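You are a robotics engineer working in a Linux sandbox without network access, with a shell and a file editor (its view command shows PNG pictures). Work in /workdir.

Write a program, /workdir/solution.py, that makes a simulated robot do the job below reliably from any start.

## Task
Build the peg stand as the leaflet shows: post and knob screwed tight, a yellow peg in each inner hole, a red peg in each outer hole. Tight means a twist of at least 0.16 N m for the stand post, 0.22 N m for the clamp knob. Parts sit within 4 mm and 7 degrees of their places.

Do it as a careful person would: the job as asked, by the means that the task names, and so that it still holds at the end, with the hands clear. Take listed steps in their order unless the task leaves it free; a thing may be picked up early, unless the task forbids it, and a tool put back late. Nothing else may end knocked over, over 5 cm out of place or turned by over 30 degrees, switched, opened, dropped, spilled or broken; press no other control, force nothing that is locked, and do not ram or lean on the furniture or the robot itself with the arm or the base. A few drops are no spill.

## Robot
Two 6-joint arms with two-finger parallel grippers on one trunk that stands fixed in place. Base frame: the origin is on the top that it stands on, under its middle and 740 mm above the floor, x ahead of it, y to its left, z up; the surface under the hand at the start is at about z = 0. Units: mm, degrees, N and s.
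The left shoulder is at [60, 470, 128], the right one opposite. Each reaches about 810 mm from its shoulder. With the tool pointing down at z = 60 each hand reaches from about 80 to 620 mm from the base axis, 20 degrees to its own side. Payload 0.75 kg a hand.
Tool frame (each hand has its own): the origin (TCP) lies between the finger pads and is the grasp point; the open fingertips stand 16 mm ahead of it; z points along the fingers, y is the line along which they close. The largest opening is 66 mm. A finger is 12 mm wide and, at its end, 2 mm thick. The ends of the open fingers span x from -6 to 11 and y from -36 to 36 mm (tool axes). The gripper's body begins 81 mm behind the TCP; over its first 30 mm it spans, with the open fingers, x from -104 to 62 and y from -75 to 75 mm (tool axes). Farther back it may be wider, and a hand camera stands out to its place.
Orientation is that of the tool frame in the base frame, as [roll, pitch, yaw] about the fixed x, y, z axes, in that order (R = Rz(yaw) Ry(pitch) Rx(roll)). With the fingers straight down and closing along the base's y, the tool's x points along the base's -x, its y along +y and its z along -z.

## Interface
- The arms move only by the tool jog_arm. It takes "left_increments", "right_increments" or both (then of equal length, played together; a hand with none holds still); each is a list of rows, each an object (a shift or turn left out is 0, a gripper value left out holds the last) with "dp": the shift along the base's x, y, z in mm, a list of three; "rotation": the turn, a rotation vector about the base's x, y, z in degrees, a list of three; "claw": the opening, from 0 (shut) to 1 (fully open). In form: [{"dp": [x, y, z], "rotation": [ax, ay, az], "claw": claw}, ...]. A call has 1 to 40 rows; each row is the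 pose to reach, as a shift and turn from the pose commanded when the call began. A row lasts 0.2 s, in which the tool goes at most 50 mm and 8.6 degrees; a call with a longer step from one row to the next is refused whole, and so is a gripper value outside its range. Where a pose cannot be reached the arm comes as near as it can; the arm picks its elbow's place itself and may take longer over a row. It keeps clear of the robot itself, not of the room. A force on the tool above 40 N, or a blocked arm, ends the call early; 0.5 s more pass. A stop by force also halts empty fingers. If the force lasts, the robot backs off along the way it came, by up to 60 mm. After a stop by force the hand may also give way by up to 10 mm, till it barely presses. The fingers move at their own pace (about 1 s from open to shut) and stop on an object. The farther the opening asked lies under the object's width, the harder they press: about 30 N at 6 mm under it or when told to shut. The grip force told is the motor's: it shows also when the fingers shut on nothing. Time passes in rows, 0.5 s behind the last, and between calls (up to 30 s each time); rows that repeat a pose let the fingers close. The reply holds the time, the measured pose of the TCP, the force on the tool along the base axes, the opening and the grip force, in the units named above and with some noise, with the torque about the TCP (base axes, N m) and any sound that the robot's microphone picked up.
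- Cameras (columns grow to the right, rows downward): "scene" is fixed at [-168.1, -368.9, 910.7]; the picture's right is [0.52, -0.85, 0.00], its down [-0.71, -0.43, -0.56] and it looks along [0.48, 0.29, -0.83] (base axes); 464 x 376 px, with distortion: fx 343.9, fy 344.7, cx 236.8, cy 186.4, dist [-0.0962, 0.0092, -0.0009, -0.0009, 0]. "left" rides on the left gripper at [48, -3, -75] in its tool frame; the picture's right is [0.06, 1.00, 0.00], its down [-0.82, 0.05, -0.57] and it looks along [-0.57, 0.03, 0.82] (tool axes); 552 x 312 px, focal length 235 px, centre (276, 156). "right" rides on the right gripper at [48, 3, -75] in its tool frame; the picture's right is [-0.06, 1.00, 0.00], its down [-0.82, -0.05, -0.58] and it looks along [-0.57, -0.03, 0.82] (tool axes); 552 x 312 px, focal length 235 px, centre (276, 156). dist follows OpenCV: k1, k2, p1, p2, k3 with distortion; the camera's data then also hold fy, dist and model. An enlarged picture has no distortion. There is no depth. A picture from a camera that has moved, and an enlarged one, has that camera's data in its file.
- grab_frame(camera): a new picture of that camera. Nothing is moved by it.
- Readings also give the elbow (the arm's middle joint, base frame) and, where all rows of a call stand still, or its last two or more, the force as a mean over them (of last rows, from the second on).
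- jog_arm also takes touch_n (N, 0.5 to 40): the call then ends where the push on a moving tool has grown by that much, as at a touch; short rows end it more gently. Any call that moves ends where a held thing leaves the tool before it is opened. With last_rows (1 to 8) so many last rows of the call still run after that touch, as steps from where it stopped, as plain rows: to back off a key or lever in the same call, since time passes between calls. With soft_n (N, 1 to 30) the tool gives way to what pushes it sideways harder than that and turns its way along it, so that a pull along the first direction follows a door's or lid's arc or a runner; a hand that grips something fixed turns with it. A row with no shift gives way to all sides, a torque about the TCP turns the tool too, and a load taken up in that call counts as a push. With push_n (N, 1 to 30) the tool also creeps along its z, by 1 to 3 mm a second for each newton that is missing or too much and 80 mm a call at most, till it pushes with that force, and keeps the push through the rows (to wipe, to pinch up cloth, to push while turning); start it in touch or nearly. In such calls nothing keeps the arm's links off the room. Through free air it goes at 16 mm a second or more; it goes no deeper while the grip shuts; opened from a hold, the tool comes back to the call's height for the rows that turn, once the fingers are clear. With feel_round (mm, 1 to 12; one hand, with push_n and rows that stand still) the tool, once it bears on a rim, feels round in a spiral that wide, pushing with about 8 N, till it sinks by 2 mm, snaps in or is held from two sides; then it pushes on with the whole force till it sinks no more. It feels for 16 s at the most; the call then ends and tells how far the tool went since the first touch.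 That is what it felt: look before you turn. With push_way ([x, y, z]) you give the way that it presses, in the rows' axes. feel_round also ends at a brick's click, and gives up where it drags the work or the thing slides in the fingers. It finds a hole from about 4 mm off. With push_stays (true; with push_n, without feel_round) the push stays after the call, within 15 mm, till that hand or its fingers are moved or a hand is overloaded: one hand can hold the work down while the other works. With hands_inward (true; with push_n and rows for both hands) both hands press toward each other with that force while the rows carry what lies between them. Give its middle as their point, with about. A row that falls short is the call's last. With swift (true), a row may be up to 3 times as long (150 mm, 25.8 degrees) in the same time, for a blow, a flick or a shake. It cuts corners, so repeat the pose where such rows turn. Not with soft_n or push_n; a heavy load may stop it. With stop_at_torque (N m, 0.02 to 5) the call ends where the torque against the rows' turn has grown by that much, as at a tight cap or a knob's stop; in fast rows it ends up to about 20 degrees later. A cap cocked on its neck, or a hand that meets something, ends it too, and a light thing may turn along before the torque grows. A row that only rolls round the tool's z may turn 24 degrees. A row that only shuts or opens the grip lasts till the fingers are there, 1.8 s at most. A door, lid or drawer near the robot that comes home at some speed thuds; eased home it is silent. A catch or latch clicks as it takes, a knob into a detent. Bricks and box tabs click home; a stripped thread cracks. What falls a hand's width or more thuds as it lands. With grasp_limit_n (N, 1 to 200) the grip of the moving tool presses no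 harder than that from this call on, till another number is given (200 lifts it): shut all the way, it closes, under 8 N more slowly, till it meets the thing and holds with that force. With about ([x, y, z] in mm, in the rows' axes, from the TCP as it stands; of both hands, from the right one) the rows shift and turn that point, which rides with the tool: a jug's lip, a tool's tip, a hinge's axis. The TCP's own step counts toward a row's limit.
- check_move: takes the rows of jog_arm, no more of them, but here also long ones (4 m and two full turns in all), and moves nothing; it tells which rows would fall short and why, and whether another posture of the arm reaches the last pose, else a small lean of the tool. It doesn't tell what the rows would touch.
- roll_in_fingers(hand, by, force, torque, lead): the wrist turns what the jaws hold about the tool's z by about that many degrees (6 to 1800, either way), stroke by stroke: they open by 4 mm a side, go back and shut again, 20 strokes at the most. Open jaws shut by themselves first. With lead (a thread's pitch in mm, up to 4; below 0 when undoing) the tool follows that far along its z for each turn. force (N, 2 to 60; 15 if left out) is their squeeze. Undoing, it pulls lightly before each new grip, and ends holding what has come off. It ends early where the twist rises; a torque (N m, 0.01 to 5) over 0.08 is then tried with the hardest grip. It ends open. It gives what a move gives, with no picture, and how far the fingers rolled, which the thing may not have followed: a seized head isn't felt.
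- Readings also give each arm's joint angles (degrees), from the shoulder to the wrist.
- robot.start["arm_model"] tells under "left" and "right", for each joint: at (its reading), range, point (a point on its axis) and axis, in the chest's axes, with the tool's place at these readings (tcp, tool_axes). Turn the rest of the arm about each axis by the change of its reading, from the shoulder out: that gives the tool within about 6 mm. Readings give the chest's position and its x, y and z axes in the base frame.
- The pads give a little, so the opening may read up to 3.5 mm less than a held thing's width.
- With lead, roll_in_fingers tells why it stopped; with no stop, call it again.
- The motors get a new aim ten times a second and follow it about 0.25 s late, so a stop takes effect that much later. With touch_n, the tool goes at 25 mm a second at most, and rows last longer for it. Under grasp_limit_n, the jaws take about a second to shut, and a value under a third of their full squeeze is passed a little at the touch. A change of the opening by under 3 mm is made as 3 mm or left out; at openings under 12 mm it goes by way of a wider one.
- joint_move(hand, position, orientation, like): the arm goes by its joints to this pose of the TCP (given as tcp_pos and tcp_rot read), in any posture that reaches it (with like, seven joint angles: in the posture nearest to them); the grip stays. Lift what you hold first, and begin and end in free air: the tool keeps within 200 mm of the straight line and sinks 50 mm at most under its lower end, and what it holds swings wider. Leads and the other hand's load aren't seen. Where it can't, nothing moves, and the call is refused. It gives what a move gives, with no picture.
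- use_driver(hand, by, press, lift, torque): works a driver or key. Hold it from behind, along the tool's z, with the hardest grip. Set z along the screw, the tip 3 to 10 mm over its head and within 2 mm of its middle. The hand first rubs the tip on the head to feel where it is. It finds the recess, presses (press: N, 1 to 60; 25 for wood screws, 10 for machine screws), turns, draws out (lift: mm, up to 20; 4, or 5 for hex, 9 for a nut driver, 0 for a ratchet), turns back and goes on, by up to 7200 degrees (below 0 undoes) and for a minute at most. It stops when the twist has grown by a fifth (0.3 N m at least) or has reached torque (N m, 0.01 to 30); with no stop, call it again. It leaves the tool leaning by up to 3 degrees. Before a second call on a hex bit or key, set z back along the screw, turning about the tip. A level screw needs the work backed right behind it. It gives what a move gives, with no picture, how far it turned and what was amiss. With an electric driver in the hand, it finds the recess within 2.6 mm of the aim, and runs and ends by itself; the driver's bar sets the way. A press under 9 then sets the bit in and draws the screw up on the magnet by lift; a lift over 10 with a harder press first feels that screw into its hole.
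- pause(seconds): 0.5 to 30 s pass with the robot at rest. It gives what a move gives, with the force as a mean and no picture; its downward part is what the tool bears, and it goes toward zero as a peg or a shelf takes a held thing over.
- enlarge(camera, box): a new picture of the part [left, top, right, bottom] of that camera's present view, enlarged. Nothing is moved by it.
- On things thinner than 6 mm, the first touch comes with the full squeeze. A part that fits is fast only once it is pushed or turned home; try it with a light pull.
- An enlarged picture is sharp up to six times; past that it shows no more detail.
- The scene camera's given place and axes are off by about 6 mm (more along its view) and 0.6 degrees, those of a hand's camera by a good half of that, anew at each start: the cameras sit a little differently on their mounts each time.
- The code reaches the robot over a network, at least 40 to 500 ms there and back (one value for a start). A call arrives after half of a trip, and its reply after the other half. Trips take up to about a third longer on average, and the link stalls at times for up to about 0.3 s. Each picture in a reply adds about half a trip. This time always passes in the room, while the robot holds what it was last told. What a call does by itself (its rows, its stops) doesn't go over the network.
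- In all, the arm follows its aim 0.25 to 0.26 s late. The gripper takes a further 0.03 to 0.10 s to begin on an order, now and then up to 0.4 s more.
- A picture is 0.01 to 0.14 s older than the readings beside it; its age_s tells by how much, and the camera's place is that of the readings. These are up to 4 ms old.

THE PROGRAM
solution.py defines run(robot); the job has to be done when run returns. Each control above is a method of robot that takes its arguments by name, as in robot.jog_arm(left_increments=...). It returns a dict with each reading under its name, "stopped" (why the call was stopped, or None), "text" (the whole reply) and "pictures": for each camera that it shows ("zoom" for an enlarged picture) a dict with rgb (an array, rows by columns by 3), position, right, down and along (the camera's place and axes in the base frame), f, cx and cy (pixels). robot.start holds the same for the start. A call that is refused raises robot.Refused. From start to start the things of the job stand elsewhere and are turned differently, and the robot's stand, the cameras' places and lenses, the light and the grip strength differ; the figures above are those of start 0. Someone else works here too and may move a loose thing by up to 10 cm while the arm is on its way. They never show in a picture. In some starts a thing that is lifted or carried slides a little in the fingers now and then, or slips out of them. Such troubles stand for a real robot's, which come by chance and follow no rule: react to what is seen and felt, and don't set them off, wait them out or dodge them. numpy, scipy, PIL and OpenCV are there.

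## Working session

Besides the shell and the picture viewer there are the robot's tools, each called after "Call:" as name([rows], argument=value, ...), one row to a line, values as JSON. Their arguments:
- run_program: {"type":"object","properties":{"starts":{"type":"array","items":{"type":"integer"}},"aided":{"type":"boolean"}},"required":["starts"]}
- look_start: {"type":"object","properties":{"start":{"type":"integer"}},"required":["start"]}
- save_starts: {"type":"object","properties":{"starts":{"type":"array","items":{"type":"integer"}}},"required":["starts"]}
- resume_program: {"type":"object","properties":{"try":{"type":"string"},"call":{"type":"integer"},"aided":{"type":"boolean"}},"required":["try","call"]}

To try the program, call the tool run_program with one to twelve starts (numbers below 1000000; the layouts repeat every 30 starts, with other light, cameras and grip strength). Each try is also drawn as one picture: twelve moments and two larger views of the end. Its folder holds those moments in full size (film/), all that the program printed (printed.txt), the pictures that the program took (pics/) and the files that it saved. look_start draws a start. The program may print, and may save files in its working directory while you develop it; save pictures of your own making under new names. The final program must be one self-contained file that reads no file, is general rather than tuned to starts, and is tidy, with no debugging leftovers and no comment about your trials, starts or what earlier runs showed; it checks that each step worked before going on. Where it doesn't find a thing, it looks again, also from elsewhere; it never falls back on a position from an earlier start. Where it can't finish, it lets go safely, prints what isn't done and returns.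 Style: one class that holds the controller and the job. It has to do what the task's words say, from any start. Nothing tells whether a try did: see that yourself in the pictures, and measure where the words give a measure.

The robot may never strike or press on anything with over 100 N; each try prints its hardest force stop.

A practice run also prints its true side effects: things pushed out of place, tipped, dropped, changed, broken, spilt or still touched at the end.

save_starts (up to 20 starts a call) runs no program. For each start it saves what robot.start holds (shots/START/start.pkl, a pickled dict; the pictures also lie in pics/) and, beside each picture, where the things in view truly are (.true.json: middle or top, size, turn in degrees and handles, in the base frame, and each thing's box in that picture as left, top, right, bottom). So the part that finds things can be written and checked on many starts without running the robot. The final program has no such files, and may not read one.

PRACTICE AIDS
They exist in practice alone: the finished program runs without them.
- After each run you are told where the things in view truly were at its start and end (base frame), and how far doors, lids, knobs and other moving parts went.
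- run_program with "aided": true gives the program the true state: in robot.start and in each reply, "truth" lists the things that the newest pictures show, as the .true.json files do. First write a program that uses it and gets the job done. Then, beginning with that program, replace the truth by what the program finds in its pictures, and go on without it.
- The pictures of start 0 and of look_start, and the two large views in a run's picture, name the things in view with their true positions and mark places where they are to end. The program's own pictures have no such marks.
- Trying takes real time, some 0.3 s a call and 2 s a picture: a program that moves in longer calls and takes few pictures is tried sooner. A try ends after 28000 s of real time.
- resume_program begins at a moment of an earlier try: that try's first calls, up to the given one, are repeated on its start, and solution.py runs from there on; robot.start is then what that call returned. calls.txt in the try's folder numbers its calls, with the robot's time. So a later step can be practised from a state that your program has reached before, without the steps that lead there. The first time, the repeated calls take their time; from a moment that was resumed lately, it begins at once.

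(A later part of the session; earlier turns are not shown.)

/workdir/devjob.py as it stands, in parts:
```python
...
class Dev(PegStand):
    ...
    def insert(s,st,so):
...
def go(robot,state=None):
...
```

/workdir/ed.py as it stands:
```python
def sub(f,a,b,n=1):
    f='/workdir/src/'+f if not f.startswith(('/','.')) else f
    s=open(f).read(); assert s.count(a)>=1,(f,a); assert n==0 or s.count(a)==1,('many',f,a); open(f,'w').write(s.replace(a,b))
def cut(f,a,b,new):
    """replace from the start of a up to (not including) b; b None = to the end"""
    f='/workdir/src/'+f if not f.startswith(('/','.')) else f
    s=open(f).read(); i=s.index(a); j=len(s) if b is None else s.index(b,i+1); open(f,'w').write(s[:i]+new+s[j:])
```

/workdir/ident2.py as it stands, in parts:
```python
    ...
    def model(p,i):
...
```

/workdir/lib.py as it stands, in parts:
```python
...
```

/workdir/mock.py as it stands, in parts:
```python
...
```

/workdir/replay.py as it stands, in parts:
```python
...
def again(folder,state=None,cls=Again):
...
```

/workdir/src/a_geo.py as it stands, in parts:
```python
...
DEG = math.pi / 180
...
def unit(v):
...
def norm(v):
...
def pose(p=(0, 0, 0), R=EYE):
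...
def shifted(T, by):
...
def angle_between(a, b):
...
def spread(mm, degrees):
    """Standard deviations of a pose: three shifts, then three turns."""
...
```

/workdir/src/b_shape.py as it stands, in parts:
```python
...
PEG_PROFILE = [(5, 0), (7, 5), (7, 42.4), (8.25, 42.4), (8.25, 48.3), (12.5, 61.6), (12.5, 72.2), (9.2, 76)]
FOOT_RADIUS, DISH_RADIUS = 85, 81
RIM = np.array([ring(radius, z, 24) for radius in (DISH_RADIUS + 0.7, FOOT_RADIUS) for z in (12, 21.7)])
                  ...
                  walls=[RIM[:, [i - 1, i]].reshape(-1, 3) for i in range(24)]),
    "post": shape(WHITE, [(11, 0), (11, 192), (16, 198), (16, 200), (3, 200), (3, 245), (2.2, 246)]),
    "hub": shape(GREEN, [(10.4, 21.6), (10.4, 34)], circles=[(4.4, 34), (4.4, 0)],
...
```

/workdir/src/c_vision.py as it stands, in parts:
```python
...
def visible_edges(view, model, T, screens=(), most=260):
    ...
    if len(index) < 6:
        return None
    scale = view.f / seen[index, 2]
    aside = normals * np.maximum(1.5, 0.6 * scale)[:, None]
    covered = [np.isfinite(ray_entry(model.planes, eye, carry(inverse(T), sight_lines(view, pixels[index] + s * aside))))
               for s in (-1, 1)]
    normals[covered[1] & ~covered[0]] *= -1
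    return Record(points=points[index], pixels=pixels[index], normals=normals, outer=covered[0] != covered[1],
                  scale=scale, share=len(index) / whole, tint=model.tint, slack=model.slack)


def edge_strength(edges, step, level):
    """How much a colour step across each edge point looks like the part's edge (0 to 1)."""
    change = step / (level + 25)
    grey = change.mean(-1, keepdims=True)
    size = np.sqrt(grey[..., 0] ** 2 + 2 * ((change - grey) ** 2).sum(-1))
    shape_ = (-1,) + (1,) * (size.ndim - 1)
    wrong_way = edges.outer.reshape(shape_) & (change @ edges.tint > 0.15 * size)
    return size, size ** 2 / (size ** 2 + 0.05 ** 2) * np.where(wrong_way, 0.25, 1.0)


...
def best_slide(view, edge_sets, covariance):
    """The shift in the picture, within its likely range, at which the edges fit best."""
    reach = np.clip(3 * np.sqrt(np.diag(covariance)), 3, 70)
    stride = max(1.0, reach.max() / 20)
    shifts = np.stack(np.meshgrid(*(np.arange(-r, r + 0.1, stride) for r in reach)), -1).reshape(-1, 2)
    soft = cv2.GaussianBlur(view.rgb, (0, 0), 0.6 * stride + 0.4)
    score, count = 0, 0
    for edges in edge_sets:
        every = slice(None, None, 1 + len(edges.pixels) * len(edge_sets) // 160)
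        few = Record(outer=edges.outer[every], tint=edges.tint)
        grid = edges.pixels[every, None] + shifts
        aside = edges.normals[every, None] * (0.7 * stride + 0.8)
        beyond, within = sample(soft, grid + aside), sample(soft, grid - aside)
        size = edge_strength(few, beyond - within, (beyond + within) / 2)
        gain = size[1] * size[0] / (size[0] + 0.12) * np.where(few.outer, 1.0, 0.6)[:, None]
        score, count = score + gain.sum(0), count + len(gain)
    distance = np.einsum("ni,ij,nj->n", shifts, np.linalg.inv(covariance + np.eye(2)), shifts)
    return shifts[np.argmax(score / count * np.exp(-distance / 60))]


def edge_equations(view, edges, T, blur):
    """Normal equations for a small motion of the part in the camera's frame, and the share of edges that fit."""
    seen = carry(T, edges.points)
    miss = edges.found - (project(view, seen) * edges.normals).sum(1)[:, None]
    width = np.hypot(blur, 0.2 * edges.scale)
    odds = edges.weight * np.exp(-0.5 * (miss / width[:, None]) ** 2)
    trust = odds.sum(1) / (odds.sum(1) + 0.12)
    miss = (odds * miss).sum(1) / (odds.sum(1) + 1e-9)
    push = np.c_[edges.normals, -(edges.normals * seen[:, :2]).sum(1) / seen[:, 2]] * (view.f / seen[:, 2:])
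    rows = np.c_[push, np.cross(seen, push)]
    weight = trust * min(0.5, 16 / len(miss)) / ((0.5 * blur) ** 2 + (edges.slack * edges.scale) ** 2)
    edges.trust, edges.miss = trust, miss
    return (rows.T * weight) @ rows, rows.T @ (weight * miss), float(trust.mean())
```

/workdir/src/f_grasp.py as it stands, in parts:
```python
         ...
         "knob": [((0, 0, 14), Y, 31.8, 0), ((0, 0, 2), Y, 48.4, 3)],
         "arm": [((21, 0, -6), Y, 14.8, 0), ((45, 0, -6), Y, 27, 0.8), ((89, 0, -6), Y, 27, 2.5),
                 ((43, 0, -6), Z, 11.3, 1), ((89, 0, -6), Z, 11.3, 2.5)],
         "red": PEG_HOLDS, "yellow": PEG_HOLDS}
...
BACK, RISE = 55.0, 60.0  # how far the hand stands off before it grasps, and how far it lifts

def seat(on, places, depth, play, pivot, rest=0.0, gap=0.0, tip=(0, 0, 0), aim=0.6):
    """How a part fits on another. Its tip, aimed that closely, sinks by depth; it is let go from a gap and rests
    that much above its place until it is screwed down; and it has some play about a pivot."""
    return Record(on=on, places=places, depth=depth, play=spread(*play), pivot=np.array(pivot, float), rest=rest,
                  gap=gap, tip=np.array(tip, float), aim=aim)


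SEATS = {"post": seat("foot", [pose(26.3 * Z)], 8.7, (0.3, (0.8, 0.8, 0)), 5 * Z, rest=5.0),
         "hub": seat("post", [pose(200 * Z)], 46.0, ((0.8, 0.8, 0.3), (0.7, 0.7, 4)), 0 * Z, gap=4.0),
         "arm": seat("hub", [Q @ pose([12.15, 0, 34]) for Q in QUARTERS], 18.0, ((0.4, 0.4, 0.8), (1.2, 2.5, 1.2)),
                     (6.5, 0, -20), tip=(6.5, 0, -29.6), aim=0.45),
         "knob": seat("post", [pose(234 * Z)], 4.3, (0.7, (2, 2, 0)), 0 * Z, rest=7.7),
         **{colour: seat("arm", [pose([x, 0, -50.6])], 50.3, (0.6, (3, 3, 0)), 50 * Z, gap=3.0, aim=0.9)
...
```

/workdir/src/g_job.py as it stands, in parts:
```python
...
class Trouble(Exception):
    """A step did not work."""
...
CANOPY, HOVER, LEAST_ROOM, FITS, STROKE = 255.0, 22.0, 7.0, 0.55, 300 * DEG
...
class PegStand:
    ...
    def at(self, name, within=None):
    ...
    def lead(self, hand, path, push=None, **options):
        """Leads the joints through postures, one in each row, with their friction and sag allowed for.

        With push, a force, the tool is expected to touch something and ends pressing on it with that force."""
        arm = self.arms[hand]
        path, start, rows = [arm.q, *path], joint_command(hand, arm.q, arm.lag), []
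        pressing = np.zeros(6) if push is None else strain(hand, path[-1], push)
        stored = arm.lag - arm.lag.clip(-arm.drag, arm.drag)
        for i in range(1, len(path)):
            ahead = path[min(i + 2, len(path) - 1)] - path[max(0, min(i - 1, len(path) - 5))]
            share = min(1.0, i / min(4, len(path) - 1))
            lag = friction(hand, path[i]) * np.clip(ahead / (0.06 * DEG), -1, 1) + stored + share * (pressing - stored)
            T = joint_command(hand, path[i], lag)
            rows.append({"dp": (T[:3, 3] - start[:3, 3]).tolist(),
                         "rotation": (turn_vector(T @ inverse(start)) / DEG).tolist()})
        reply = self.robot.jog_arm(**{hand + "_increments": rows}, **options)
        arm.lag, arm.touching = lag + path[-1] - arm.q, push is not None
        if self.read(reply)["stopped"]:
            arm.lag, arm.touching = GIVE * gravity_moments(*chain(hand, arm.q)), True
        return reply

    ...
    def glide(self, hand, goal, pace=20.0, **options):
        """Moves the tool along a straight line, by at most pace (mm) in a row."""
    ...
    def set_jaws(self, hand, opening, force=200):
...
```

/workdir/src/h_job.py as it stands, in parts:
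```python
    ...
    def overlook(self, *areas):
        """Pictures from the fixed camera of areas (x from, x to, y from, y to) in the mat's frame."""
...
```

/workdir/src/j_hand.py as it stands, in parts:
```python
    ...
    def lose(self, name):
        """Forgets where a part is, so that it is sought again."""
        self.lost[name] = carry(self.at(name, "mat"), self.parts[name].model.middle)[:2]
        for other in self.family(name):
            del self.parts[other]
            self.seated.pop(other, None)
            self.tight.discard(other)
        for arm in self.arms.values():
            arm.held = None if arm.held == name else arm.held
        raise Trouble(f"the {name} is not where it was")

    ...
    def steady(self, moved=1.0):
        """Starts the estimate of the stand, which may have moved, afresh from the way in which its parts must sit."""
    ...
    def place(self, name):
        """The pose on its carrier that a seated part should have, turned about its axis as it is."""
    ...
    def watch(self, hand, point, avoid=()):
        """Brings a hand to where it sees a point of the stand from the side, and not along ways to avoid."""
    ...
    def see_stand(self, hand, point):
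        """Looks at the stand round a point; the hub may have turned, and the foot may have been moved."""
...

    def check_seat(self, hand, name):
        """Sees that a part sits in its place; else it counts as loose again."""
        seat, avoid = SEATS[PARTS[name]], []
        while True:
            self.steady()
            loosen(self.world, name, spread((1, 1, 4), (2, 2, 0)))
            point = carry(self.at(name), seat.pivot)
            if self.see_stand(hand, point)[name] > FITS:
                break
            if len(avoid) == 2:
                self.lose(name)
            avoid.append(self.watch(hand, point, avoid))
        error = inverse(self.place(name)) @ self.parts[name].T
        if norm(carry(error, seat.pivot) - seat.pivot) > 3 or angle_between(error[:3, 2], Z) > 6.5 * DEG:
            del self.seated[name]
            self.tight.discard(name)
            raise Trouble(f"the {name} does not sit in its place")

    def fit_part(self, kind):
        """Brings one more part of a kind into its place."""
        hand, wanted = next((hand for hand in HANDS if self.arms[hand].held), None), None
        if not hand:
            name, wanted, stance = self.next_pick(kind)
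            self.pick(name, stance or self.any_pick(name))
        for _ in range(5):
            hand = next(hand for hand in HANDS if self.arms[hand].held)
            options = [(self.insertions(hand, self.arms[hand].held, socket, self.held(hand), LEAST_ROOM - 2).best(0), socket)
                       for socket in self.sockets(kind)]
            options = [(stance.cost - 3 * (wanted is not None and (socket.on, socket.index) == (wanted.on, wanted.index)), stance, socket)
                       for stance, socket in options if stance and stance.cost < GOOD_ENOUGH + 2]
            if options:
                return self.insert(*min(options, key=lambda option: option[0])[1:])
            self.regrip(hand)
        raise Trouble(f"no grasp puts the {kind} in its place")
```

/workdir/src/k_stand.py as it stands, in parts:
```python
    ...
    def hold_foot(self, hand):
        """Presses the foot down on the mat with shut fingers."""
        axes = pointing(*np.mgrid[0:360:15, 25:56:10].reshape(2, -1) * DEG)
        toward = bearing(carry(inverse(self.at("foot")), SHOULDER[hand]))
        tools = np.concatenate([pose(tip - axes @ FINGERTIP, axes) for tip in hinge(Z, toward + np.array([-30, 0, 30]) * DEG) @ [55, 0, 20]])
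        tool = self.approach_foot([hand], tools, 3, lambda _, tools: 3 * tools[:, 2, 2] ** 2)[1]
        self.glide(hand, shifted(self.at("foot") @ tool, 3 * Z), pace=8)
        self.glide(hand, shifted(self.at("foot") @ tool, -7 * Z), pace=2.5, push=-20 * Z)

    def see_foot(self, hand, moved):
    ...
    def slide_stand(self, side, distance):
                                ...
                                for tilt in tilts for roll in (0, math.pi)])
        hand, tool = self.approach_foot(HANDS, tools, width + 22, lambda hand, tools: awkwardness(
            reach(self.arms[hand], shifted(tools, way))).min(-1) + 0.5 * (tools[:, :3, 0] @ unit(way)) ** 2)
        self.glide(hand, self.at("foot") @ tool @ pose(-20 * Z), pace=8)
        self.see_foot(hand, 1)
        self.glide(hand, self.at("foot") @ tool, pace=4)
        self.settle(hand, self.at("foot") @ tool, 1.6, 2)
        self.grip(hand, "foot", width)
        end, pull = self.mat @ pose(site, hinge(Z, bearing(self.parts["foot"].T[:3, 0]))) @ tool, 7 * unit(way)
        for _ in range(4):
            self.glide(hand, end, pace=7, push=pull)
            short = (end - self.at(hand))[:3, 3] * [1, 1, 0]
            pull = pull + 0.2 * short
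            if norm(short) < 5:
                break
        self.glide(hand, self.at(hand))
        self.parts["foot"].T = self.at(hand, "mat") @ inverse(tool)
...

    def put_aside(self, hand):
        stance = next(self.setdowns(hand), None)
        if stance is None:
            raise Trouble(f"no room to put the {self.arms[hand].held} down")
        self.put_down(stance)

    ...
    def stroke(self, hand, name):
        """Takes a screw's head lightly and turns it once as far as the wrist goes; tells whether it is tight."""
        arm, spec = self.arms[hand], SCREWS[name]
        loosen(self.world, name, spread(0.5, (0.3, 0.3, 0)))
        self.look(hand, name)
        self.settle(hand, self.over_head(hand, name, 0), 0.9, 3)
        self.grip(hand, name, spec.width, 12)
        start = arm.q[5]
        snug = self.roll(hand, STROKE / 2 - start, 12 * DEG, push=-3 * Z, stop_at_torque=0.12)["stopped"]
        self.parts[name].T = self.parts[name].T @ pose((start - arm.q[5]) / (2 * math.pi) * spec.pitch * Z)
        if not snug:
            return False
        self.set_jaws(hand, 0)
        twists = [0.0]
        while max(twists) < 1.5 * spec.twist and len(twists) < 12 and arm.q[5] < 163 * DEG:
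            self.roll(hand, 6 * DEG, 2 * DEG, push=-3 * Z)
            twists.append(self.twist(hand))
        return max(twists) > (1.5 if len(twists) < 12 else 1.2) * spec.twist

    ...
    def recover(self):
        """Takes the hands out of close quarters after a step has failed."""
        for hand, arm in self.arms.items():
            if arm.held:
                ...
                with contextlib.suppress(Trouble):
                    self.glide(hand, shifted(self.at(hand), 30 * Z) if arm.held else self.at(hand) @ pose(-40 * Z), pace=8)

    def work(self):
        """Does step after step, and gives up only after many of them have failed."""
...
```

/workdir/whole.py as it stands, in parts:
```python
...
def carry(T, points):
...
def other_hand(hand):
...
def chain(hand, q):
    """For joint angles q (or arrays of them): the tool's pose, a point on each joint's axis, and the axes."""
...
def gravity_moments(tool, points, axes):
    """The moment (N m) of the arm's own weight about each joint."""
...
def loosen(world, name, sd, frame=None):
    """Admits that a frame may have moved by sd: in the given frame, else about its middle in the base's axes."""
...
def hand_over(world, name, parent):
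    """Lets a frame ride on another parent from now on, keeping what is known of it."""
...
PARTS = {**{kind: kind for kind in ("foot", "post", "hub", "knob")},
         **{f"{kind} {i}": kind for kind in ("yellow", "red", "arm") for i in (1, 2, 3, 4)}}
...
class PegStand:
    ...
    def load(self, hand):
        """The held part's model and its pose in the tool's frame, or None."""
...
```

```bash
cd /workdir && cat > t21.py <<'EOF'
from lib import *
np.set_printoptions(linewidth=200,suppress=True,precision=2)
D=[dict(d,run=f[-6:-4]) for f in glob.glob('/tmp/res_*.pkl') for d in pickle.load(open(f,'rb'))]
def basis(kind,P):
    r=np.hypot(P[:,0],P[:,1]); z=P[:,2]; R=np.c_[P[:,:2]/np.maximum(r,1e-6)[:,None],0*z]; Zs=np.tile(Z,(len(P),1)); m=lambda c,V:V*c[:,None]
    if kind=='post': return {'body r':m((z<192.5),R),'flange r':m((r>11.5),R),'flange z':m((r>11.5)|(abs(z-192)<.01),Zs),'pin r':m((z>199)&(r<4)&(z<232),R),'thread r':m((z>=232),R),'top z':m(z>244.9,Zs)}
    if kind=='hub':
        S=np.sign(P)*[1,1,0]; A=np.abs(P)
        return {'29':S*(abs(A-29)<.01),'8.5':S*(abs(A-8.5)<.01),'z22':m(abs(z-22)<.01,Zs),'collar r':m(abs(r-10.4)<.01,R),'z34':m(z>33.9,Zs),'p5.4':S*(abs(A-5.4)<.01),'p25':S*(abs(A-25.4)<.01)}
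    if kind=='arm':
        S=np.sign(P)*[0,1,0]; A=np.abs(P)
        return {'13.5':S*(abs(A-13.5)<.01),'7.4':S*(abs(A-7.4)<.01),'5.1':S*(abs(A-5.1)<.01),'top':m(z>-.31,Zs),'tip':m(z<-29.5,Zs)}
    if kind=='foot': return {'R':m(r>84,R),'dish':m(abs(r-81)<.1,R),'rimz':m(abs(z-21.7)<.01,Zs),'stud r':m(r<4,R),'stud z':m(z>39.9,Zs),'cone r':m(abs(r-12)<.01,R),'cone z':m(abs(z-26)<.01,Zs),'base r':m(abs(r-24)<.01,R)}
    return {'r':m(r>4.5,R)}
for kind in ('post','hub','arm','foot','knob','red','yellow'):
    H=g=0; bs=[]
    for d in D:
        if PARTS[d['name']]!=kind or len(d['miss'])<60 or d['q']<0.62: continue
        seen=carry(d['T'],d['points']); push=np.c_[d['normals'],-(d['normals']*seen[:,:2]).sum(1)/seen[:,2]]*(d['f']/seen[:,2:]); rows=np.c_[push,np.cross(seen-seen.mean(0),push)]
        B=basis(kind,d['points']); E=np.column_stack([d['outer']*1.0]+[((V@d['T'][:3,:3].T)*push).sum(1) for V in B.values()])
        w=d['trust']*min(1,100/len(seen)); A=np.c_[rows,E]; N=(A.T*w)@A; N[:6,:6]+=np.diag([.01]*3+[30]*3); b=A.T@(w*d['miss'])
        K=N[6:,:6]@np.linalg.inv(N[:6,:6]); h=N[6:,6:]-K@N[:6,6:]; gg=b[6:]-K@b[:6]; H=H+h; g=g+gg
        if h[0,0]>8: bs.append(gg[0]/h[0,0])
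    if np.ndim(H)==0: continue
    C=np.linalg.inv(H[1:,1:]+np.eye(len(H)-1)*0.5); x=C@g[1:]
    print(kind,len(bs),'bias px %.2f +- %.2f'%(np.mean(bs or [0]),np.std(bs or [0])),' '.join('%s %.2f(%.2f)'%(k,v,s) for k,v,s in zip(B,x,np.sqrt(np.diag(C)))))
EOF
python t21.py
```

```text
post 78 bias px 0.15 +- 0.33 body r 0.27(0.03) flange r 0.34(0.05) flange z 0.02(0.08) pin r 0.10(0.02) thread r 0.05(0.01) top z 1.02(0.16)
hub 119 bias px -0.29 +- 0.27 29 0.16(0.05) 8.5 0.02(0.02) z22 -0.09(0.04) collar r 0.03(0.02) z34 -0.04(0.06) p5.4 0.04(0.01) p25 0.17(0.04)
arm 243 bias px 0.18 +- 0.27 13.5 0.05(0.01) 7.4 0.01(0.01) 5.1 0.05(0.01) top 0.03(0.01) tip 0.32(0.05)
foot 123 bias px -0.22 +- 0.25 R 0.03(0.16) dish 0.20(0.15) rimz 0.14(0.03) stud r -0.06(0.03) stud z -0.03(0.11) cone r -0.01(0.04) cone z 0.15(0.05) base r 0.06(0.05)
knob 16 bias px 0.09 +- 0.32 r -0.07(0.08)
red 44 bias px -0.24 +- 0.16 r -0.12(0.05)
yellow 28 bias px -0.21 +- 0.13 r -0.07(0.06)
```

```bash
cd /workdir && cat src/h_job.py; ./lg 033_start61 34 44 150 | grep -E "glide|jaws|true"; ./lg 033_start61 122 142 150 | grep -v see
```

```text
    # ------------------------------------------------------------ finding the parts

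    def look_down(self, hand, spot):
        """A picture of a spot on the table (in the mat's frame) from as steeply above as the hand can get."""
        point = carry(self.mat, [*spot, 20])
        self.travel(hand, self.viewpoint(hand, [point], (400, 440), lambda way: (np.arccos(-way[:, 2]) / (14 * DEG)) ** 2))
        if not self.arms[hand].oriented:
            wide = self.picture(hand)
            self.orient(wide, 90, 9)
            self.match(wide)
            self.arms[hand].oriented = True
        lens = self.lenses[hand]
        corners = sight_lines(lens, lens.size * [[0.2, 0], [0.8, 0.6]]) * 400
        view = self.picture(hand, carry(self.at(hand + " camera"), corners), 0)
        self.match(view)
        return view

    def overlook(self, *areas):
        """Pictures from the fixed camera of areas (x from, x to, y from, y to) in the mat's frame."""
        views = [self.picture("scene", carry(self.mat, block(*area, 0, 40))) for area in areas]
        for view in views:
            self.match(view)
        return views

    def recognise(self, views, names=PARTS):
        """Seeks the missing parts in pictures: first those that fit well, then those that fit less well."""
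        for view in views:
            colour_maps(view)
        for least in (0.66, 0.54):
            absent = set()
            for name in [name for name in names if name not in self.parts]:
                kind = PARTS[name]
                known = [(part.model, self.at(other, "mat")) for other, part in self.parts.items()]
                found = None if kind in absent else find_part(views, kind, known, least)
                if found is None:
                    absent.add(kind)
                    continue
                part = self.parts[name] = put(self.world, name, "mat", found.T, np.zeros(6), SHAPES[kind])
                self.world.cov[part.at, part.at] = 3 * found.cov
                loosen(self.world, name, spread(1.5, 0.7))

    def survey(self):
        """Finds the mat, and then the parts, with both hands above the height of a standing post."""
        view = self.picture("scene")
        self.mat = find_mat(view, view.told, pose([380, 0, 0]), 200, np.arange(-30, 31) * DEG)
        put(self.world, "mat", None, self.mat, spread((20, 20, 0.3), (0.05, 0.05, 1.5)))
        for hand, arm in self.arms.items():
            raised = arm.q.copy()
            while chain(hand, raised)[0][2, 3] < CANOPY + 40 and raised[1] > JOINT_RANGE[1, 0]:
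                raised[1] -= DEG
            self.swing(hand, raised)
        self.floor, views = CANOPY, []
        for hand in reversed(HANDS):
            self.park(other_hand(hand))
            views += [self.look_down(hand, spot) for spot in SPOTS[hand]]
            self.recognise(views, ["foot"])
        self.park("left")
        self.orient(self.picture("scene", carry(self.mat, MAT.corners), 30), 60, 2)
        self.recognise(views + self.overlook((-230, 200, -430, 10), (-230, 200, -10, 430)))
        try:
            for name in PARTS:
                if name not in self.parts:
                    self.seek(name, (-150, 170) if PARTS[name] == "arm" else (0, -150), views)
        finally:
            self.floor = 0.0

    def seek(self, name, near, views=()):
        """Looks for a part from more and more places, the nearest to a spot (in the mat's frame) first."""
        views = list(views)
        for spot in [near, *sorted(SEARCH, key=lambda spot: norm(np.subtract(spot, near)))]:
            hand = min(HANDS, key=lambda h: norm(carry(self.mat, [*spot, 0]) - SHOULDER[h]))
            self.park(other_hand(hand))
            try:
                views.append(self.look_down(hand, spot))
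            except Trouble:
                continue
            self.recognise(views[-6:])
            if name in self.parts:
                return
        raise Trouble(f"cannot find the {name}")
[34 74s] glide l [-1.1 0.9 -18.5] err [0.6 0.5 1.7] [-0. -0.1 0.1] F [0.7 -0.7 3.1] 
[35 76s] glide l [-0.6 -0.5 -1.7] err [0.2 -0.2 0.1] [-0.1 -0. 0.1] F [-1.4 6.1 0.2] 
[36 77s] jaws l 0 -> 7.3 33.0
[37 82s] glide l [82.2 108.3 2.2] err [-15.9 -10.5 -1.9] [-0.7 0.8 -1.5] F [-3.6 -17.2 -4.5] push
[38 83s] glide l [15.9 10.5 1.9] err [12.3 10. -1.7] [0.6 -0.4 1.1] F [-1.7 -5.1 -7.] push
[39 85s] glide l [-12.3 -10. 1.7] err [12.3 10. -1.7] [1. -0.3 1.4] F [-3.9 8.2 -5.8] push
[40 86s] glide l [-12.3 -10. 1.7] err [12.3 9.9 -1.7] [1. -0.3 1.3] F [2.5 -0.8 -4.9] push
[41 88s] glide l [0. 0. 0.] err [0. 0. 0.] [0. -0. -0.] F [-1. 2.5 0.4] 
[42 89s] jaws l 66 -> 66.0 0.1
[43 92s] glide l [-0.2 -0.9 55.] err [0.6 -1.1 0.5] [-0.2 0. 0.1] F [0. -0.4 -4.5] 
[44 92s] foot true [295. 99. 28.] tilt 0 yaw -122 err [-1.9 -1. -0.1] dtilt 0.0
[122 245s] jaws l 0 -> 31.2 9.8
[123 254s] roll l 150 twist 0.05 F [-5. 5.6 -4.6] open 31.2
[124 255s] jaws l 46.0 -> 46.3 0.1
[125 259s] roll l -150 twist 0.04 F [3.2 -4.8 3.8] open 46.3
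[126 259s] post true [294. 99. 158.] tilt 0 yaw 42 err [-1.5 -2.5 1.] dtilt 0.3
[127 261s] glide l [-0.5 1.7 0.2] err [0.2 0.3 -1.6] [0.4 0.2 0.] F [6.1 -9.2 4.4] 
[128 262s] glide l [-0.2 -0.3 1.6] err [-0.8 0.9 0.5] [-0.1 0.1 0.] F [7.2 -9.5 3.6] 
[129 264s] glide l [0.8 -0.9 -0.5] err [-0.6 0.2 -1.2] [0.2 -0. -0.4] F [-4.5 9.2 -5.5] 
[130 266s] jaws l 0 -> 30.9 9.9
[131 271s] <jog_arm> stopped in row 18 (left hand): the torque grew by the amount asked; the commanded pose is now the measured one stopped in row 18 
[131 271s] roll l 49 twist 0.22 F [3.3 -3.5 3.5] open 31.2
[132 273s] jaws l 0 -> 30.7 31.7
[133 274s] roll l 53 twist 0.35 F [1.5 -3.2 -4.5] open 30.4
[134 275s] jaws l 46.0 -> 45.5 0.1
[135 277s] glide l [0. 0. 25.] err [-0.4 0.5 7.7] [-1.1 -0.6 0.4] F [-5.1 8.4 -6.7] 
[136 279s] glide r [0. 0. 20.] err [4.4 10.6 30.3] [3.5 -0.5 -0.7] F [1.7 1.2 -4.5] 
[137 280s] glide r [22.2 -19.1 19.1] err [-0.2 -0.1 0.] [0.1 0.2 -0.] F [0.6 1. -4.4] 
[139 288s] travel l park [9. -25.2 101.3 -2.7 102.7 10.1] calls 2 miss 5.6 cpu 0.1
[140 290s] jaws r 66 -> 66.0 0.2
[141 294s] travel r watch [44. 49.3 54.7 58.8 82.6 -47.5] calls 1 miss 7.8 cpu 0.0
[142 294s] post true [295. 99. 157.] tilt 0 yaw -138 err [-0.3 -0.1 1.3] dtilt 0.3
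[142 294s] foot true [295. 99. 28.] tilt 0 yaw -122 err [-1.5 0.6 -0.1] dtilt 0.0 | tip [1.3 -1.3 1.1] lean [-0. 0.4] sd [0.6 1.1 0.6]
[142 294s] STEP fit_part ('hub',)
[142 294s] PICK hub left cost 0.8 w 58 T [-2.4 0. 19.6] tilt 20
```

```bash
cd /workdir && rm -rf src_bak2 && cp -r src src_bak2 && cat > e1.py <<'EOF'
from ed import *
# vision
sub('c_vision.py',"scale=scale, share=len(index) / whole, tint=model.tint, slack=model.slack)",
 "scale=scale, share=len(index) / whole, slack=model.slack,\n                  tint=np.outer(np.hypot(*points[index, :2].T) > STEEL_RADIUS, model.tint))")
sub('c_vision.py',"""    shape_ = (-1,) + (1,) * (size.ndim - 1)
    wrong_way = edges.outer.reshape(shape_) & (change @ edges.tint > 0.15 * size)
""","""    wrong_way = edges.outer[:, None] & (np.einsum("nkc,nc->nk", change, edges.tint) > 0.15 * size)
""")
sub('c_vision.py',"tint=edges.tint)","tint=edges.tint[every])")
sub('c_vision.py','''and the share of edges that fit."""
''','''and the share of edges that fit.

    The outline may look a little wider or narrower all round than it is."""
''')
sub('c_vision.py',"rows = np.c_[push, np.cross(seen, push)]","rows = np.c_[push, np.cross(seen, push), miss, edges.outer]")
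sub('c_vision.py',"""    return (rows.T * weight) @ rows, rows.T @ (weight * miss), float(trust.mean())""",
"""    sums = (rows.T * weight) @ rows
    sums -= np.outer(sums[7], sums[7]) / (sums[7, 7] + (0.35 + 0.06 * edges.scale.mean()) ** -2)
    return sums[:6, :6], sums[:6, 6], float(trust.mean())""")
sub('b_shape.py',"FOOT_RADIUS, DISH_RADIUS = 85, 81","FOOT_RADIUS, DISH_RADIUS, STEEL_RADIUS = 85, 81, 4")
sub('b_shape.py',"[(11, 0), (11, 192), (16, 198), (16, 200), (3, 200), (3, 245), (2.2, 246)]","[(11.2, 0), (11.2, 192), (16.3, 198), (16.3, 200), (3.05, 200), (3.05, 245.5), (2.2, 246.5)]")
sub('f_grasp.py',"""[((21, 0, -6), Y, 14.8, 0), ((45, 0, -6), Y, 27, 0.8), ((89, 0, -6), Y, 27, 2.5),
                 ((43, 0, -6), Z, 11.3, 1), ((89, 0, -6), Z, 11.3, 2.5)]""","""[((45, 0, -6), Y, 27, 0), ((89, 0, -6), Y, 27, 2.5), ((43, 0, -6), Z, 11.3, 0.5), ((89, 0, -6), Z, 11.3, 2.5)]""")
sub('f_grasp.py',"tip=(6.5, 0, -29.6), aim=0.45)","tip=(6.5, 0, -29.6))")
sub('f_grasp.py',"aim=0.6):","aim=0.7):")
sub('g_job.py',"""            arm.lag, arm.touching = GIVE * gravity_moments(*chain(hand, arm.q)), True
""","""            for arm in self.arms.values():
                arm.lag, arm.touching = GIVE * gravity_moments(*chain(arm.hand, arm.q)), True
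""")
cut('j_hand.py',"    def check_seat(","    def fit_part(",'''    def check_seat(self, hand, name):
        """Sees that a part sits in its place, if need be from other sides; else it counts as loose again."""
        seat, avoid = SEATS[PARTS[name]], []
        for side in range(3):
            self.steady(2)
            loosen(self.world, name, spread((1, 1, 4), (2, 2, 0)))
            point = carry(self.at(name), seat.pivot)
            if side:
                avoid.append(unit((point - self.at(hand + " camera")[:3, 3]) * [1, 1, 0]))
                self.watch(hand, point, avoid)
            seen = self.see_stand(hand, point)[name] > FITS
            error = inverse(self.place(name)) @ self.parts[name].T
            miss = carry(error, seat.pivot) - seat.pivot
            if seen and miss[2] < 3 and norm(miss) < 6 and angle_between(error[:3, 2], Z) < 6.5 * DEG:
                return
        if not seen:
            self.lose(name)
        if name in self.tight:
            self.tight.discard(name)
        else:
            del self.seated[name]
        raise Trouble(f"the {name} does not sit in its place")

''')
sub('h_job.py',"""    def recognise(self""",'''    def see_mat(self, moved):
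        """Sees where the mat, which may have been dragged along, lies now."""
        loosen(self.world, "mat", spread((moved, moved, 0), (0, 0, moved / 8)), self.mat)
        self.overlook((-230, 200, -430, 430))

    def recognise(self''')
cut('k_stand.py',"        end, pull = self.mat @ pose(site","    def put_aside",'''        end, pull = shifted(self.at(hand), way + 2 * Z), 3 * unit(way)
        for _ in range(4):
            self.glide(hand, end, pace=7, push=pull + 4 * Z)
            short = (end - self.at(hand))[:3, 3] * [1, 1, 0]
            pull = 0.8 * pull * (pull @ short > 0) + 0.15 * short
            if norm(short) < 6:
                break
        self.glide(hand, self.at(hand))
        put(self.world, "foot", None, self.at(hand) @ inverse(tool), spread(3, (1, 1, 0)))
        self.set_jaws(hand, 66)
        self.glide(hand, self.at(hand) @ pose(-BACK * Z), pace=9)
        self.see_mat(8)
        hand_over(self.world, "foot", "mat")
        self.see_foot(hand, 4)

''')
sub('k_stand.py',"""        self.set_jaws(hand, 0)
        twists = [0.0]""","""        self.press(other_hand(hand), 2)
        self.set_jaws(hand, 0)
        twists = [0.0]""")
sub('k_stand.py',"""        self.glide(hand, shifted(self.at("foot") @ tool, -7 * Z), pace=2.5, push=-20 * Z)
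""",'''        self.press(hand, 10)

    def press(self, hand, way):
        self.glide(hand, shifted(self.at(hand), -way * Z), pace=2.5, push=-20 * Z)
''')
EOF
python e1.py; grep -n "edge_strength\|\.tint\|edge_equations" src/*.py; grep -n "def shifted" -A6 src/a_geo.py
```

```text
src/b_shape.py:94:    model.tint, model.drums, model.points, model.ways = np.float32(tint), drums, np.vstack(points), np.vstack(ways)
src/c_vision.py:78:                  tint=np.outer(np.hypot(*points[index, :2].T) > STEEL_RADIUS, model.tint))
src/c_vision.py:81:def edge_strength(edges, step, level):
src/c_vision.py:86:    wrong_way = edges.outer[:, None] & (np.einsum("nkc,nc->nk", change, edges.tint) > 0.15 * size)
src/c_vision.py:99:    size, strength = edge_strength(edges, step, ndimage.uniform_filter1d(line, 7, axis=1)[:, 1:-1])
src/c_vision.py:118:        few = Record(outer=edges.outer[every], tint=edges.tint[every])
src/c_vision.py:122:        size = edge_strength(few, beyond - within, (beyond + within) / 2)
src/c_vision.py:129:def edge_equations(view, edges, T, blur):
src/e_world.py:181:                H, g, sight.quality = edge_equations(sight.view, sight.edges, T, blur)
src/f_find.py:152:    alike = [other for other in known if (other[0].tint == model.tint).all()]
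60:def shifted(T, by):
61-    return pose(T[..., :3, 3] + by, T[..., :3, :3])
62-
63-
64-def nudge(delta):
65-    return pose(delta[:3], turn(delta[3:]))
66-
```

```bash
cd /workdir && cat > e1.py <<'EOF'
from ed import *
sub('k_stand.py','''        put(self.world, "foot", None, self.at(hand) @ inverse(tool), spread(3, (1, 1, 0)))
''','''        put(self.world, "foot", "mat", self.at(hand, "mat") @ inverse(tool), spread(3, (1, 1, 0)))
''')
sub('k_stand.py','''        self.see_mat(8)
''','''        hand_over(self.world, "foot", None)
        self.see_mat(8)
''')
sub('k_stand.py','''else self.at(hand) @ pose(-40 * Z), pace=8)
''','''else self.at(hand) @ pose(-40 * Z), pace=8)
        self.see_mat(3)
''')
EOF
python e1.py; grep -E "checkpoint" runs/033_start61/log.txt | tail -3; cat t11.py | head -30; export OMP_NUM_THREADS=1; time python t11.py 4 | tail -5
```

```text
[297 573s] checkpoint 11 call 297
[339 655s] checkpoint 12 call 339
[345 671s] checkpoint 13 call 345
from mock import *
import traceback
lib.note=lambda *a:0
class Mock(PegStand):
    def twist(s,h): return 1.0
    def lead(s,h,path,push=None,**k):
        if np.abs(np.diff([s.arms[h].q,*path],axis=0))[:,:5].max()>25*DEG: s.out.append('JUMP')
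        setq(s,h,path[-1]); s.t+=.2*len(path)+.9; s.k+=('stop_at_torque' in k)
        return {'stopped':'torque' if 'stop_at_torque' in k and s.k%4==0 else None}
    def swing(s,h,g): s.t+=1.5+np.abs(g-s.arms[h].q)@LEVERS/250; setq(s,h,g)
    def set_jaws(s,h,o,force=200):
        a=s.arms[h]; s.t+=1.5
        if o==0:
            P=carry(inverse(s.at(h)),np.vstack([carry(s.at(n),skin(p.model.solids,2) if norm(carry(s.at(n),p.model.middle)-s.at(h)[:3,3])<p.model.radius+10 else p.model.skin) for n,p in s.parts.items()]))
            P=P[(abs(P[:,0]-2)<5)&(P[:,2]<16)&(P[:,2]>-10)&(abs(P[:,1])<33)]; o=np.ptp(P[:,1])-1 if len(P) else 0
        a.opening=o; a.model=gripper(round(o*2)/2)
    def picture(s,*a,**k): s.t+=.4; s.pics+=1
    def match(s,*a,**k): return collections.defaultdict(lambda:.8)
    def pick(s,n,st): s.out.append('%s%s'%(n[0].upper(),desc(s,st))); super().pick(n,st)
    def put_down(s,st): s.out.append('down'); super().put_down(st)
    def insert(s,st,so): s.out.append('>%.1f'%st.cost); super().insert(st,so)
    def slide_stand(s,*a): s.out.append('slide'); super().slide_stand(*a)
    def screw(s,n): s.out.append('screw'); s.k=0; super().screw(n)
for s in [int(a) for a in sys.argv[1:]]:
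    if not os.path.exists(f'v/state{s}.pkl'): continue
    j=load(s,Mock); j.lost={}; j.out=[]; j.t=j.pics=j.k=0; t=time.time(); bad=0
    for n in PARTS:
        if n not in j.parts: j.parts[n]=put(j.world,n,'mat',pose([100,100,0])@lying('arm')[3],np.ones(6),SHAPES[PARTS[n]])
    for i in range(60):
        step=j.next_step()
4 slide Pr0.5(t90) >0.0 screw Hr0.1(t40 w58) >0.6 Al0.9(t90 w11) >0.3 Al0.1(t0 w27) >0.0 Al0.3(t10 w27) >0.1 Al0.0(t20 w27) >0.0 Kr0.0(t40 w32) >0.0 screw slide . . . . . . . . | sim 1238 pics 170 cpu 27
real	0m27.927s
user	0m27.711s
sys	0m0.204s
```

```bash
cd /workdir && cat > mk <<'EOF'
#!/bin/bash
# mk [state] [fails] [stop_at]
cat > /workdir/solution.py <<E
import sys; sys.path.insert(0,'/workdir')
import devjob, lib
def run(robot):
    lib.STOP_FAILS=${2:-4}; lib.STOP_AT=${3:-None}
    devjob.go(robot, state=$( [ -n "$1" ] && echo "'/workdir/runs/$1.pkl'" || echo None))
E
EOF
chmod +x mk; ./mk 033_start61/ck_12 4
```

```text
(no output)
```

Call:
resume_program(try="033_start61", call=339, aided=true)

```text
start 61: the program ran to its end; ended at 1180 s after 250 calls; force stops 0; side effects: none; picture: runs/035_start61/film.png
truly, at the start (base frame, mm): weighted foot middle [199.0, -18.0, 28.0], turned -123.0 degrees; arm hub middle [455.0, -13.0, 25.0], turned -59.0 degrees; peg arm middle [273.0, 253.0, 27.0], turned -100.0 degrees; yellow hanging peg middle [208.0, -184.0, 46.0], turned -100.0 degrees; red hanging peg middle [191.0, -282.0, 46.0], turned -100.0 degrees; peg arm middle [332.0, 243.0, 27.0], turned -100.0 degrees; yellow hanging peg middle [264.0, -244.0, 46.0], turned -100.0 degrees; red hanging peg middle [199.0, -233.0, 46.0], turned -100.0 degrees; peg arm middle [391.0, 233.0, 27.0],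 turned -100.0 degrees; yellow hanging peg middle [247.0, -343.0, 46.0], turned -100.0 degrees; red hanging peg middle [272.0, -195.0, 46.0], turned -100.0 degrees; peg arm middle [508.0, 306.0, 14.0], turned 30.0 degrees; yellow hanging peg middle [183.0, -332.0, 46.0], turned -100.0 degrees; red hanging peg middle [255.0, -293.0, 46.0], turned -100.0 degrees; stand post middle [498.0, -140.0, 19.0], turned 92.0 degrees; clamp knob middle [372.0, -293.0, 18.0], turned -100.0 degrees
truly, at the end (base frame, mm): weighted foot middle [282.0, -46.0, 28.0], turned -122.0 degrees; arm hub middle [282.0, -46.0, 251.0], turned -53.0 degrees; peg arm middle [345.0, 2.0, 252.0], turned 37.0 degrees; yellow hanging peg middle [217.0, -174.0, 46.0], turned -100.0 degrees; red hanging peg middle [199.0, -273.0, 46.0], turned -100.0 degrees; peg arm middle [330.0, -109.0, 252.0], turned -53.0 degrees; yellow hanging peg middle [272.0, -235.0, 46.0], turned -100.0 degrees; red hanging peg middle [208.0, -223.0, 46.0], turned -100.0 degrees; peg arm middle [237.0, 19.0, 252.0], turned 125.0 degrees; yellow hanging peg middle [254.0, -333.0, 46.0], turned -100.0 degrees; red hanging peg middle [281.0, -186.0, 46.0], turned -100.0 degrees; peg arm middle [218.0, -92.0, 252.0], turned -144.0 degrees; yellow hanging peg middle [239.0, 16.0, 258.0], turned -6.0 degrees; red hanging peg middle [263.0, -284.0, 46.0], turned -100.0 degrees; stand post middle [282.0, -46.0, 157.0], turned -139.0 degrees; clamp knob middle [282.0, -46.0, 278.0], turned 179.0 degrees
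Trying again: the knob lies otherwise than planned.
Trying again: the knob lies otherwise than planned.
Trying again: no free way for the left hand.
Trying again: the yellow 4 does not sit in its place.
stopped
```

```bash
cd /workdir; ./sm 035; ./lg 035_start61 339 400 160 | grep -v -E "travel|jaws|glide"
```

```text
== 035_start61: 339:K 345:!!the knob lies otherwise than planned@pick 346:K 350:!!the knob lies otherwise than planned@pick 351:K 383:screw 470:slide 494:Y 494:!!no free way for the left hand@travel 496:slide 517:Y 588:!!the yellow 4 does not sit in its place@check_seat 589:Y 
[339 0s] STEP fit_part ('knob',)
[339 0s] PICK knob right cost 0.0 w 31.8 T [-4.5 0. 19.4] tilt 40
[345 671s] see r f584 chi 8 knob:64 mat []
[345 671s] knob true [379. -278. 18.] tilt 0 yaw -100 err [5. 1.1 -0.2] dtilt 2.5
[345 671s] TROUBLE the knob lies otherwise than planned ['fit_part', 'pick', 'pick']
[346 671s] see s f474 chi 142 foot:75 hub:85 knob:52 y1:80 y2:73 y3:71 y4:53 r1:82 r2:78 r3:78 r4:74 arm1:78 arm2:81 arm3:86 arm4:88 post:87 mat [78, 80, 86, 84
[346 671s] STEP fit_part ('knob',)
[346 671s] PICK knob right cost 0.0 w 31.8 T [-8.4 0. 21.1] tilt 50
[350 681s] see r f642 chi 12 knob:83 mat [78]
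[350 681s] knob true [379. -278. 18.] tilt 0 yaw -100 err [4.6 2. 0.1] dtilt 0.9
[350 681s] TROUBLE the knob lies otherwise than planned ['fit_part', 'pick', 'pick']
[351 681s] see s f484 chi 27 foot:75 hub:85 knob:78 y1:78 y2:72 y3:74 y4:82 r1:81 r2:78 r3:75 r4:75 arm1:77 arm2:79 arm3:87 arm4:88 post:87 mat [80, 80, 87, 85,
[351 681s] STEP fit_part ('knob',)
[351 681s] PICK knob right cost 0.1 w 31.8 T [-8.4 0. 21.1] tilt 50
[354 685s] see r f636 chi 1 knob:81 mat [78]
[354 685s] knob true [379. -278. 18.] tilt 0 yaw -100 err [5.8 2.2 1.] dtilt 1.0
[356 688s] see r f527 chi 2 knob:81 mat [63]
[356 688s] knob true [379. -278. 18.] tilt 0 yaw -100 err [5.7 1.9 1.3] dtilt 0.9
[360 694s] see r f463 chi 24 foot:80 knob:83 y3:67 r1:59 post:84 mat [64, 72]
[360 694s] knob true [381. -278. 78.] tilt 0 yaw -101 err [4.2 3. 1.1] dtilt 0.1
[360 694s] picked, slip [15.1 -8.5 1.] [-0.9 -0. 164.6]
[360 694s] INSERT knob right post 0 cost 0.0
[363 702s] see r f466 chi 13 knob:84 arm2:80 arm3:86 post:78 mat []
[363 702s] knob true [305. 109. 311.] tilt 2 yaw -177 err [-0.3 1. -0.] dtilt -0.4
[366 708s] see l f460 chi 39 hub:82 knob:82 arm1:78 arm2:79 arm3:86 arm4:77 mat [84]
[366 708s] knob true [305. 109. 311.] tilt 2 yaw -177 err [0.1 0.4 0.3] dtilt 0.2
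[366 708s] post true [295. 99. 157.] tilt 0 yaw -138 err [2.2 3. 0.7] dtilt 1.6 | tip [14.3 2.1 32.6] lean [3. 2.1] sd [0.2 0.3 0.2]
[368 710s] see r f381 chi 11 hub:78 knob:83 arm1:71 arm2:83 arm3:82 arm4:82 post:82 mat []
[369 710s] see l f455 chi 6 hub:81 knob:84 arm2:79 arm3:86 arm4:77 mat [82]
[369 710s] knob true [294. 98. 300.] tilt 2 yaw -177 err [1.2 -0.3 -0.2] dtilt -0.5
[369 710s] post true [295. 99. 157.] tilt 0 yaw -138 err [2. 2.7 0.7] dtilt 1.6 | tip [-0.4 -0.4 21.5] lean [0.1 0.] sd [0.2 0.2 0.1]
[380 726s] see l f447 chi 11 hub:84 knob:83 arm2:81 arm3:87 arm4:79 mat [85]
[380 726s] knob true [295. 99. 287.] tilt 3 yaw -177 err [0.9 -0.3 -0.4] dtilt -1.5
[380 726s] post true [295. 99. 157.] tilt 0 yaw -138 err [1.7 2. 0.6] dtilt 1.1 | tip [0.4 -0.3 8.4] lean [-0.4 0.2] sd [1. 1. 0.4]
[383 730s] see l f452 chi 8 hub:81 knob:84 arm2:82 arm3:86 arm4:78 mat [83]
[383 730s] knob true [295. 99. 286.] tilt 0 yaw -177 err [1.3 -0.7 -0.7] dtilt 1.4
[383 730s] post true [295. 99. 157.] tilt 0 yaw -138 err [0.7 0.6 0.5] dtilt 0.5 | tip [0.5 -1.1 7.2] lean [0.3 1.7] sd [0.6 0.7 0.4]
[383 730s] STEP screw ('knob',)
[390 747s] see r f378 chi 4 foot:78 post:86 mat [80, 80]
[390 747s] foot true [295. 99. 28.] tilt 0 yaw -122 err [-0.3 2.7 -0.] dtilt 0.0
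[396 760s] see l f595 chi 15 foot:84 knob:84 arm1:88 arm2:85 arm3:81 arm4:83 mat [83, 88]
[396 760s] knob true [295. 99. 286.] tilt 0 yaw -177 err [-0.6 1.5 -0.3] dtilt 0.6
[398 762s] see l f487 chi 9 foot:85 knob:84 arm1:88 arm3:75 arm4:84 mat [86, 85]
[398 762s] knob true [295. 99. 286.] tilt 0 yaw -177 err [-0.2 1.8 -0.2] dtilt 0.8
```

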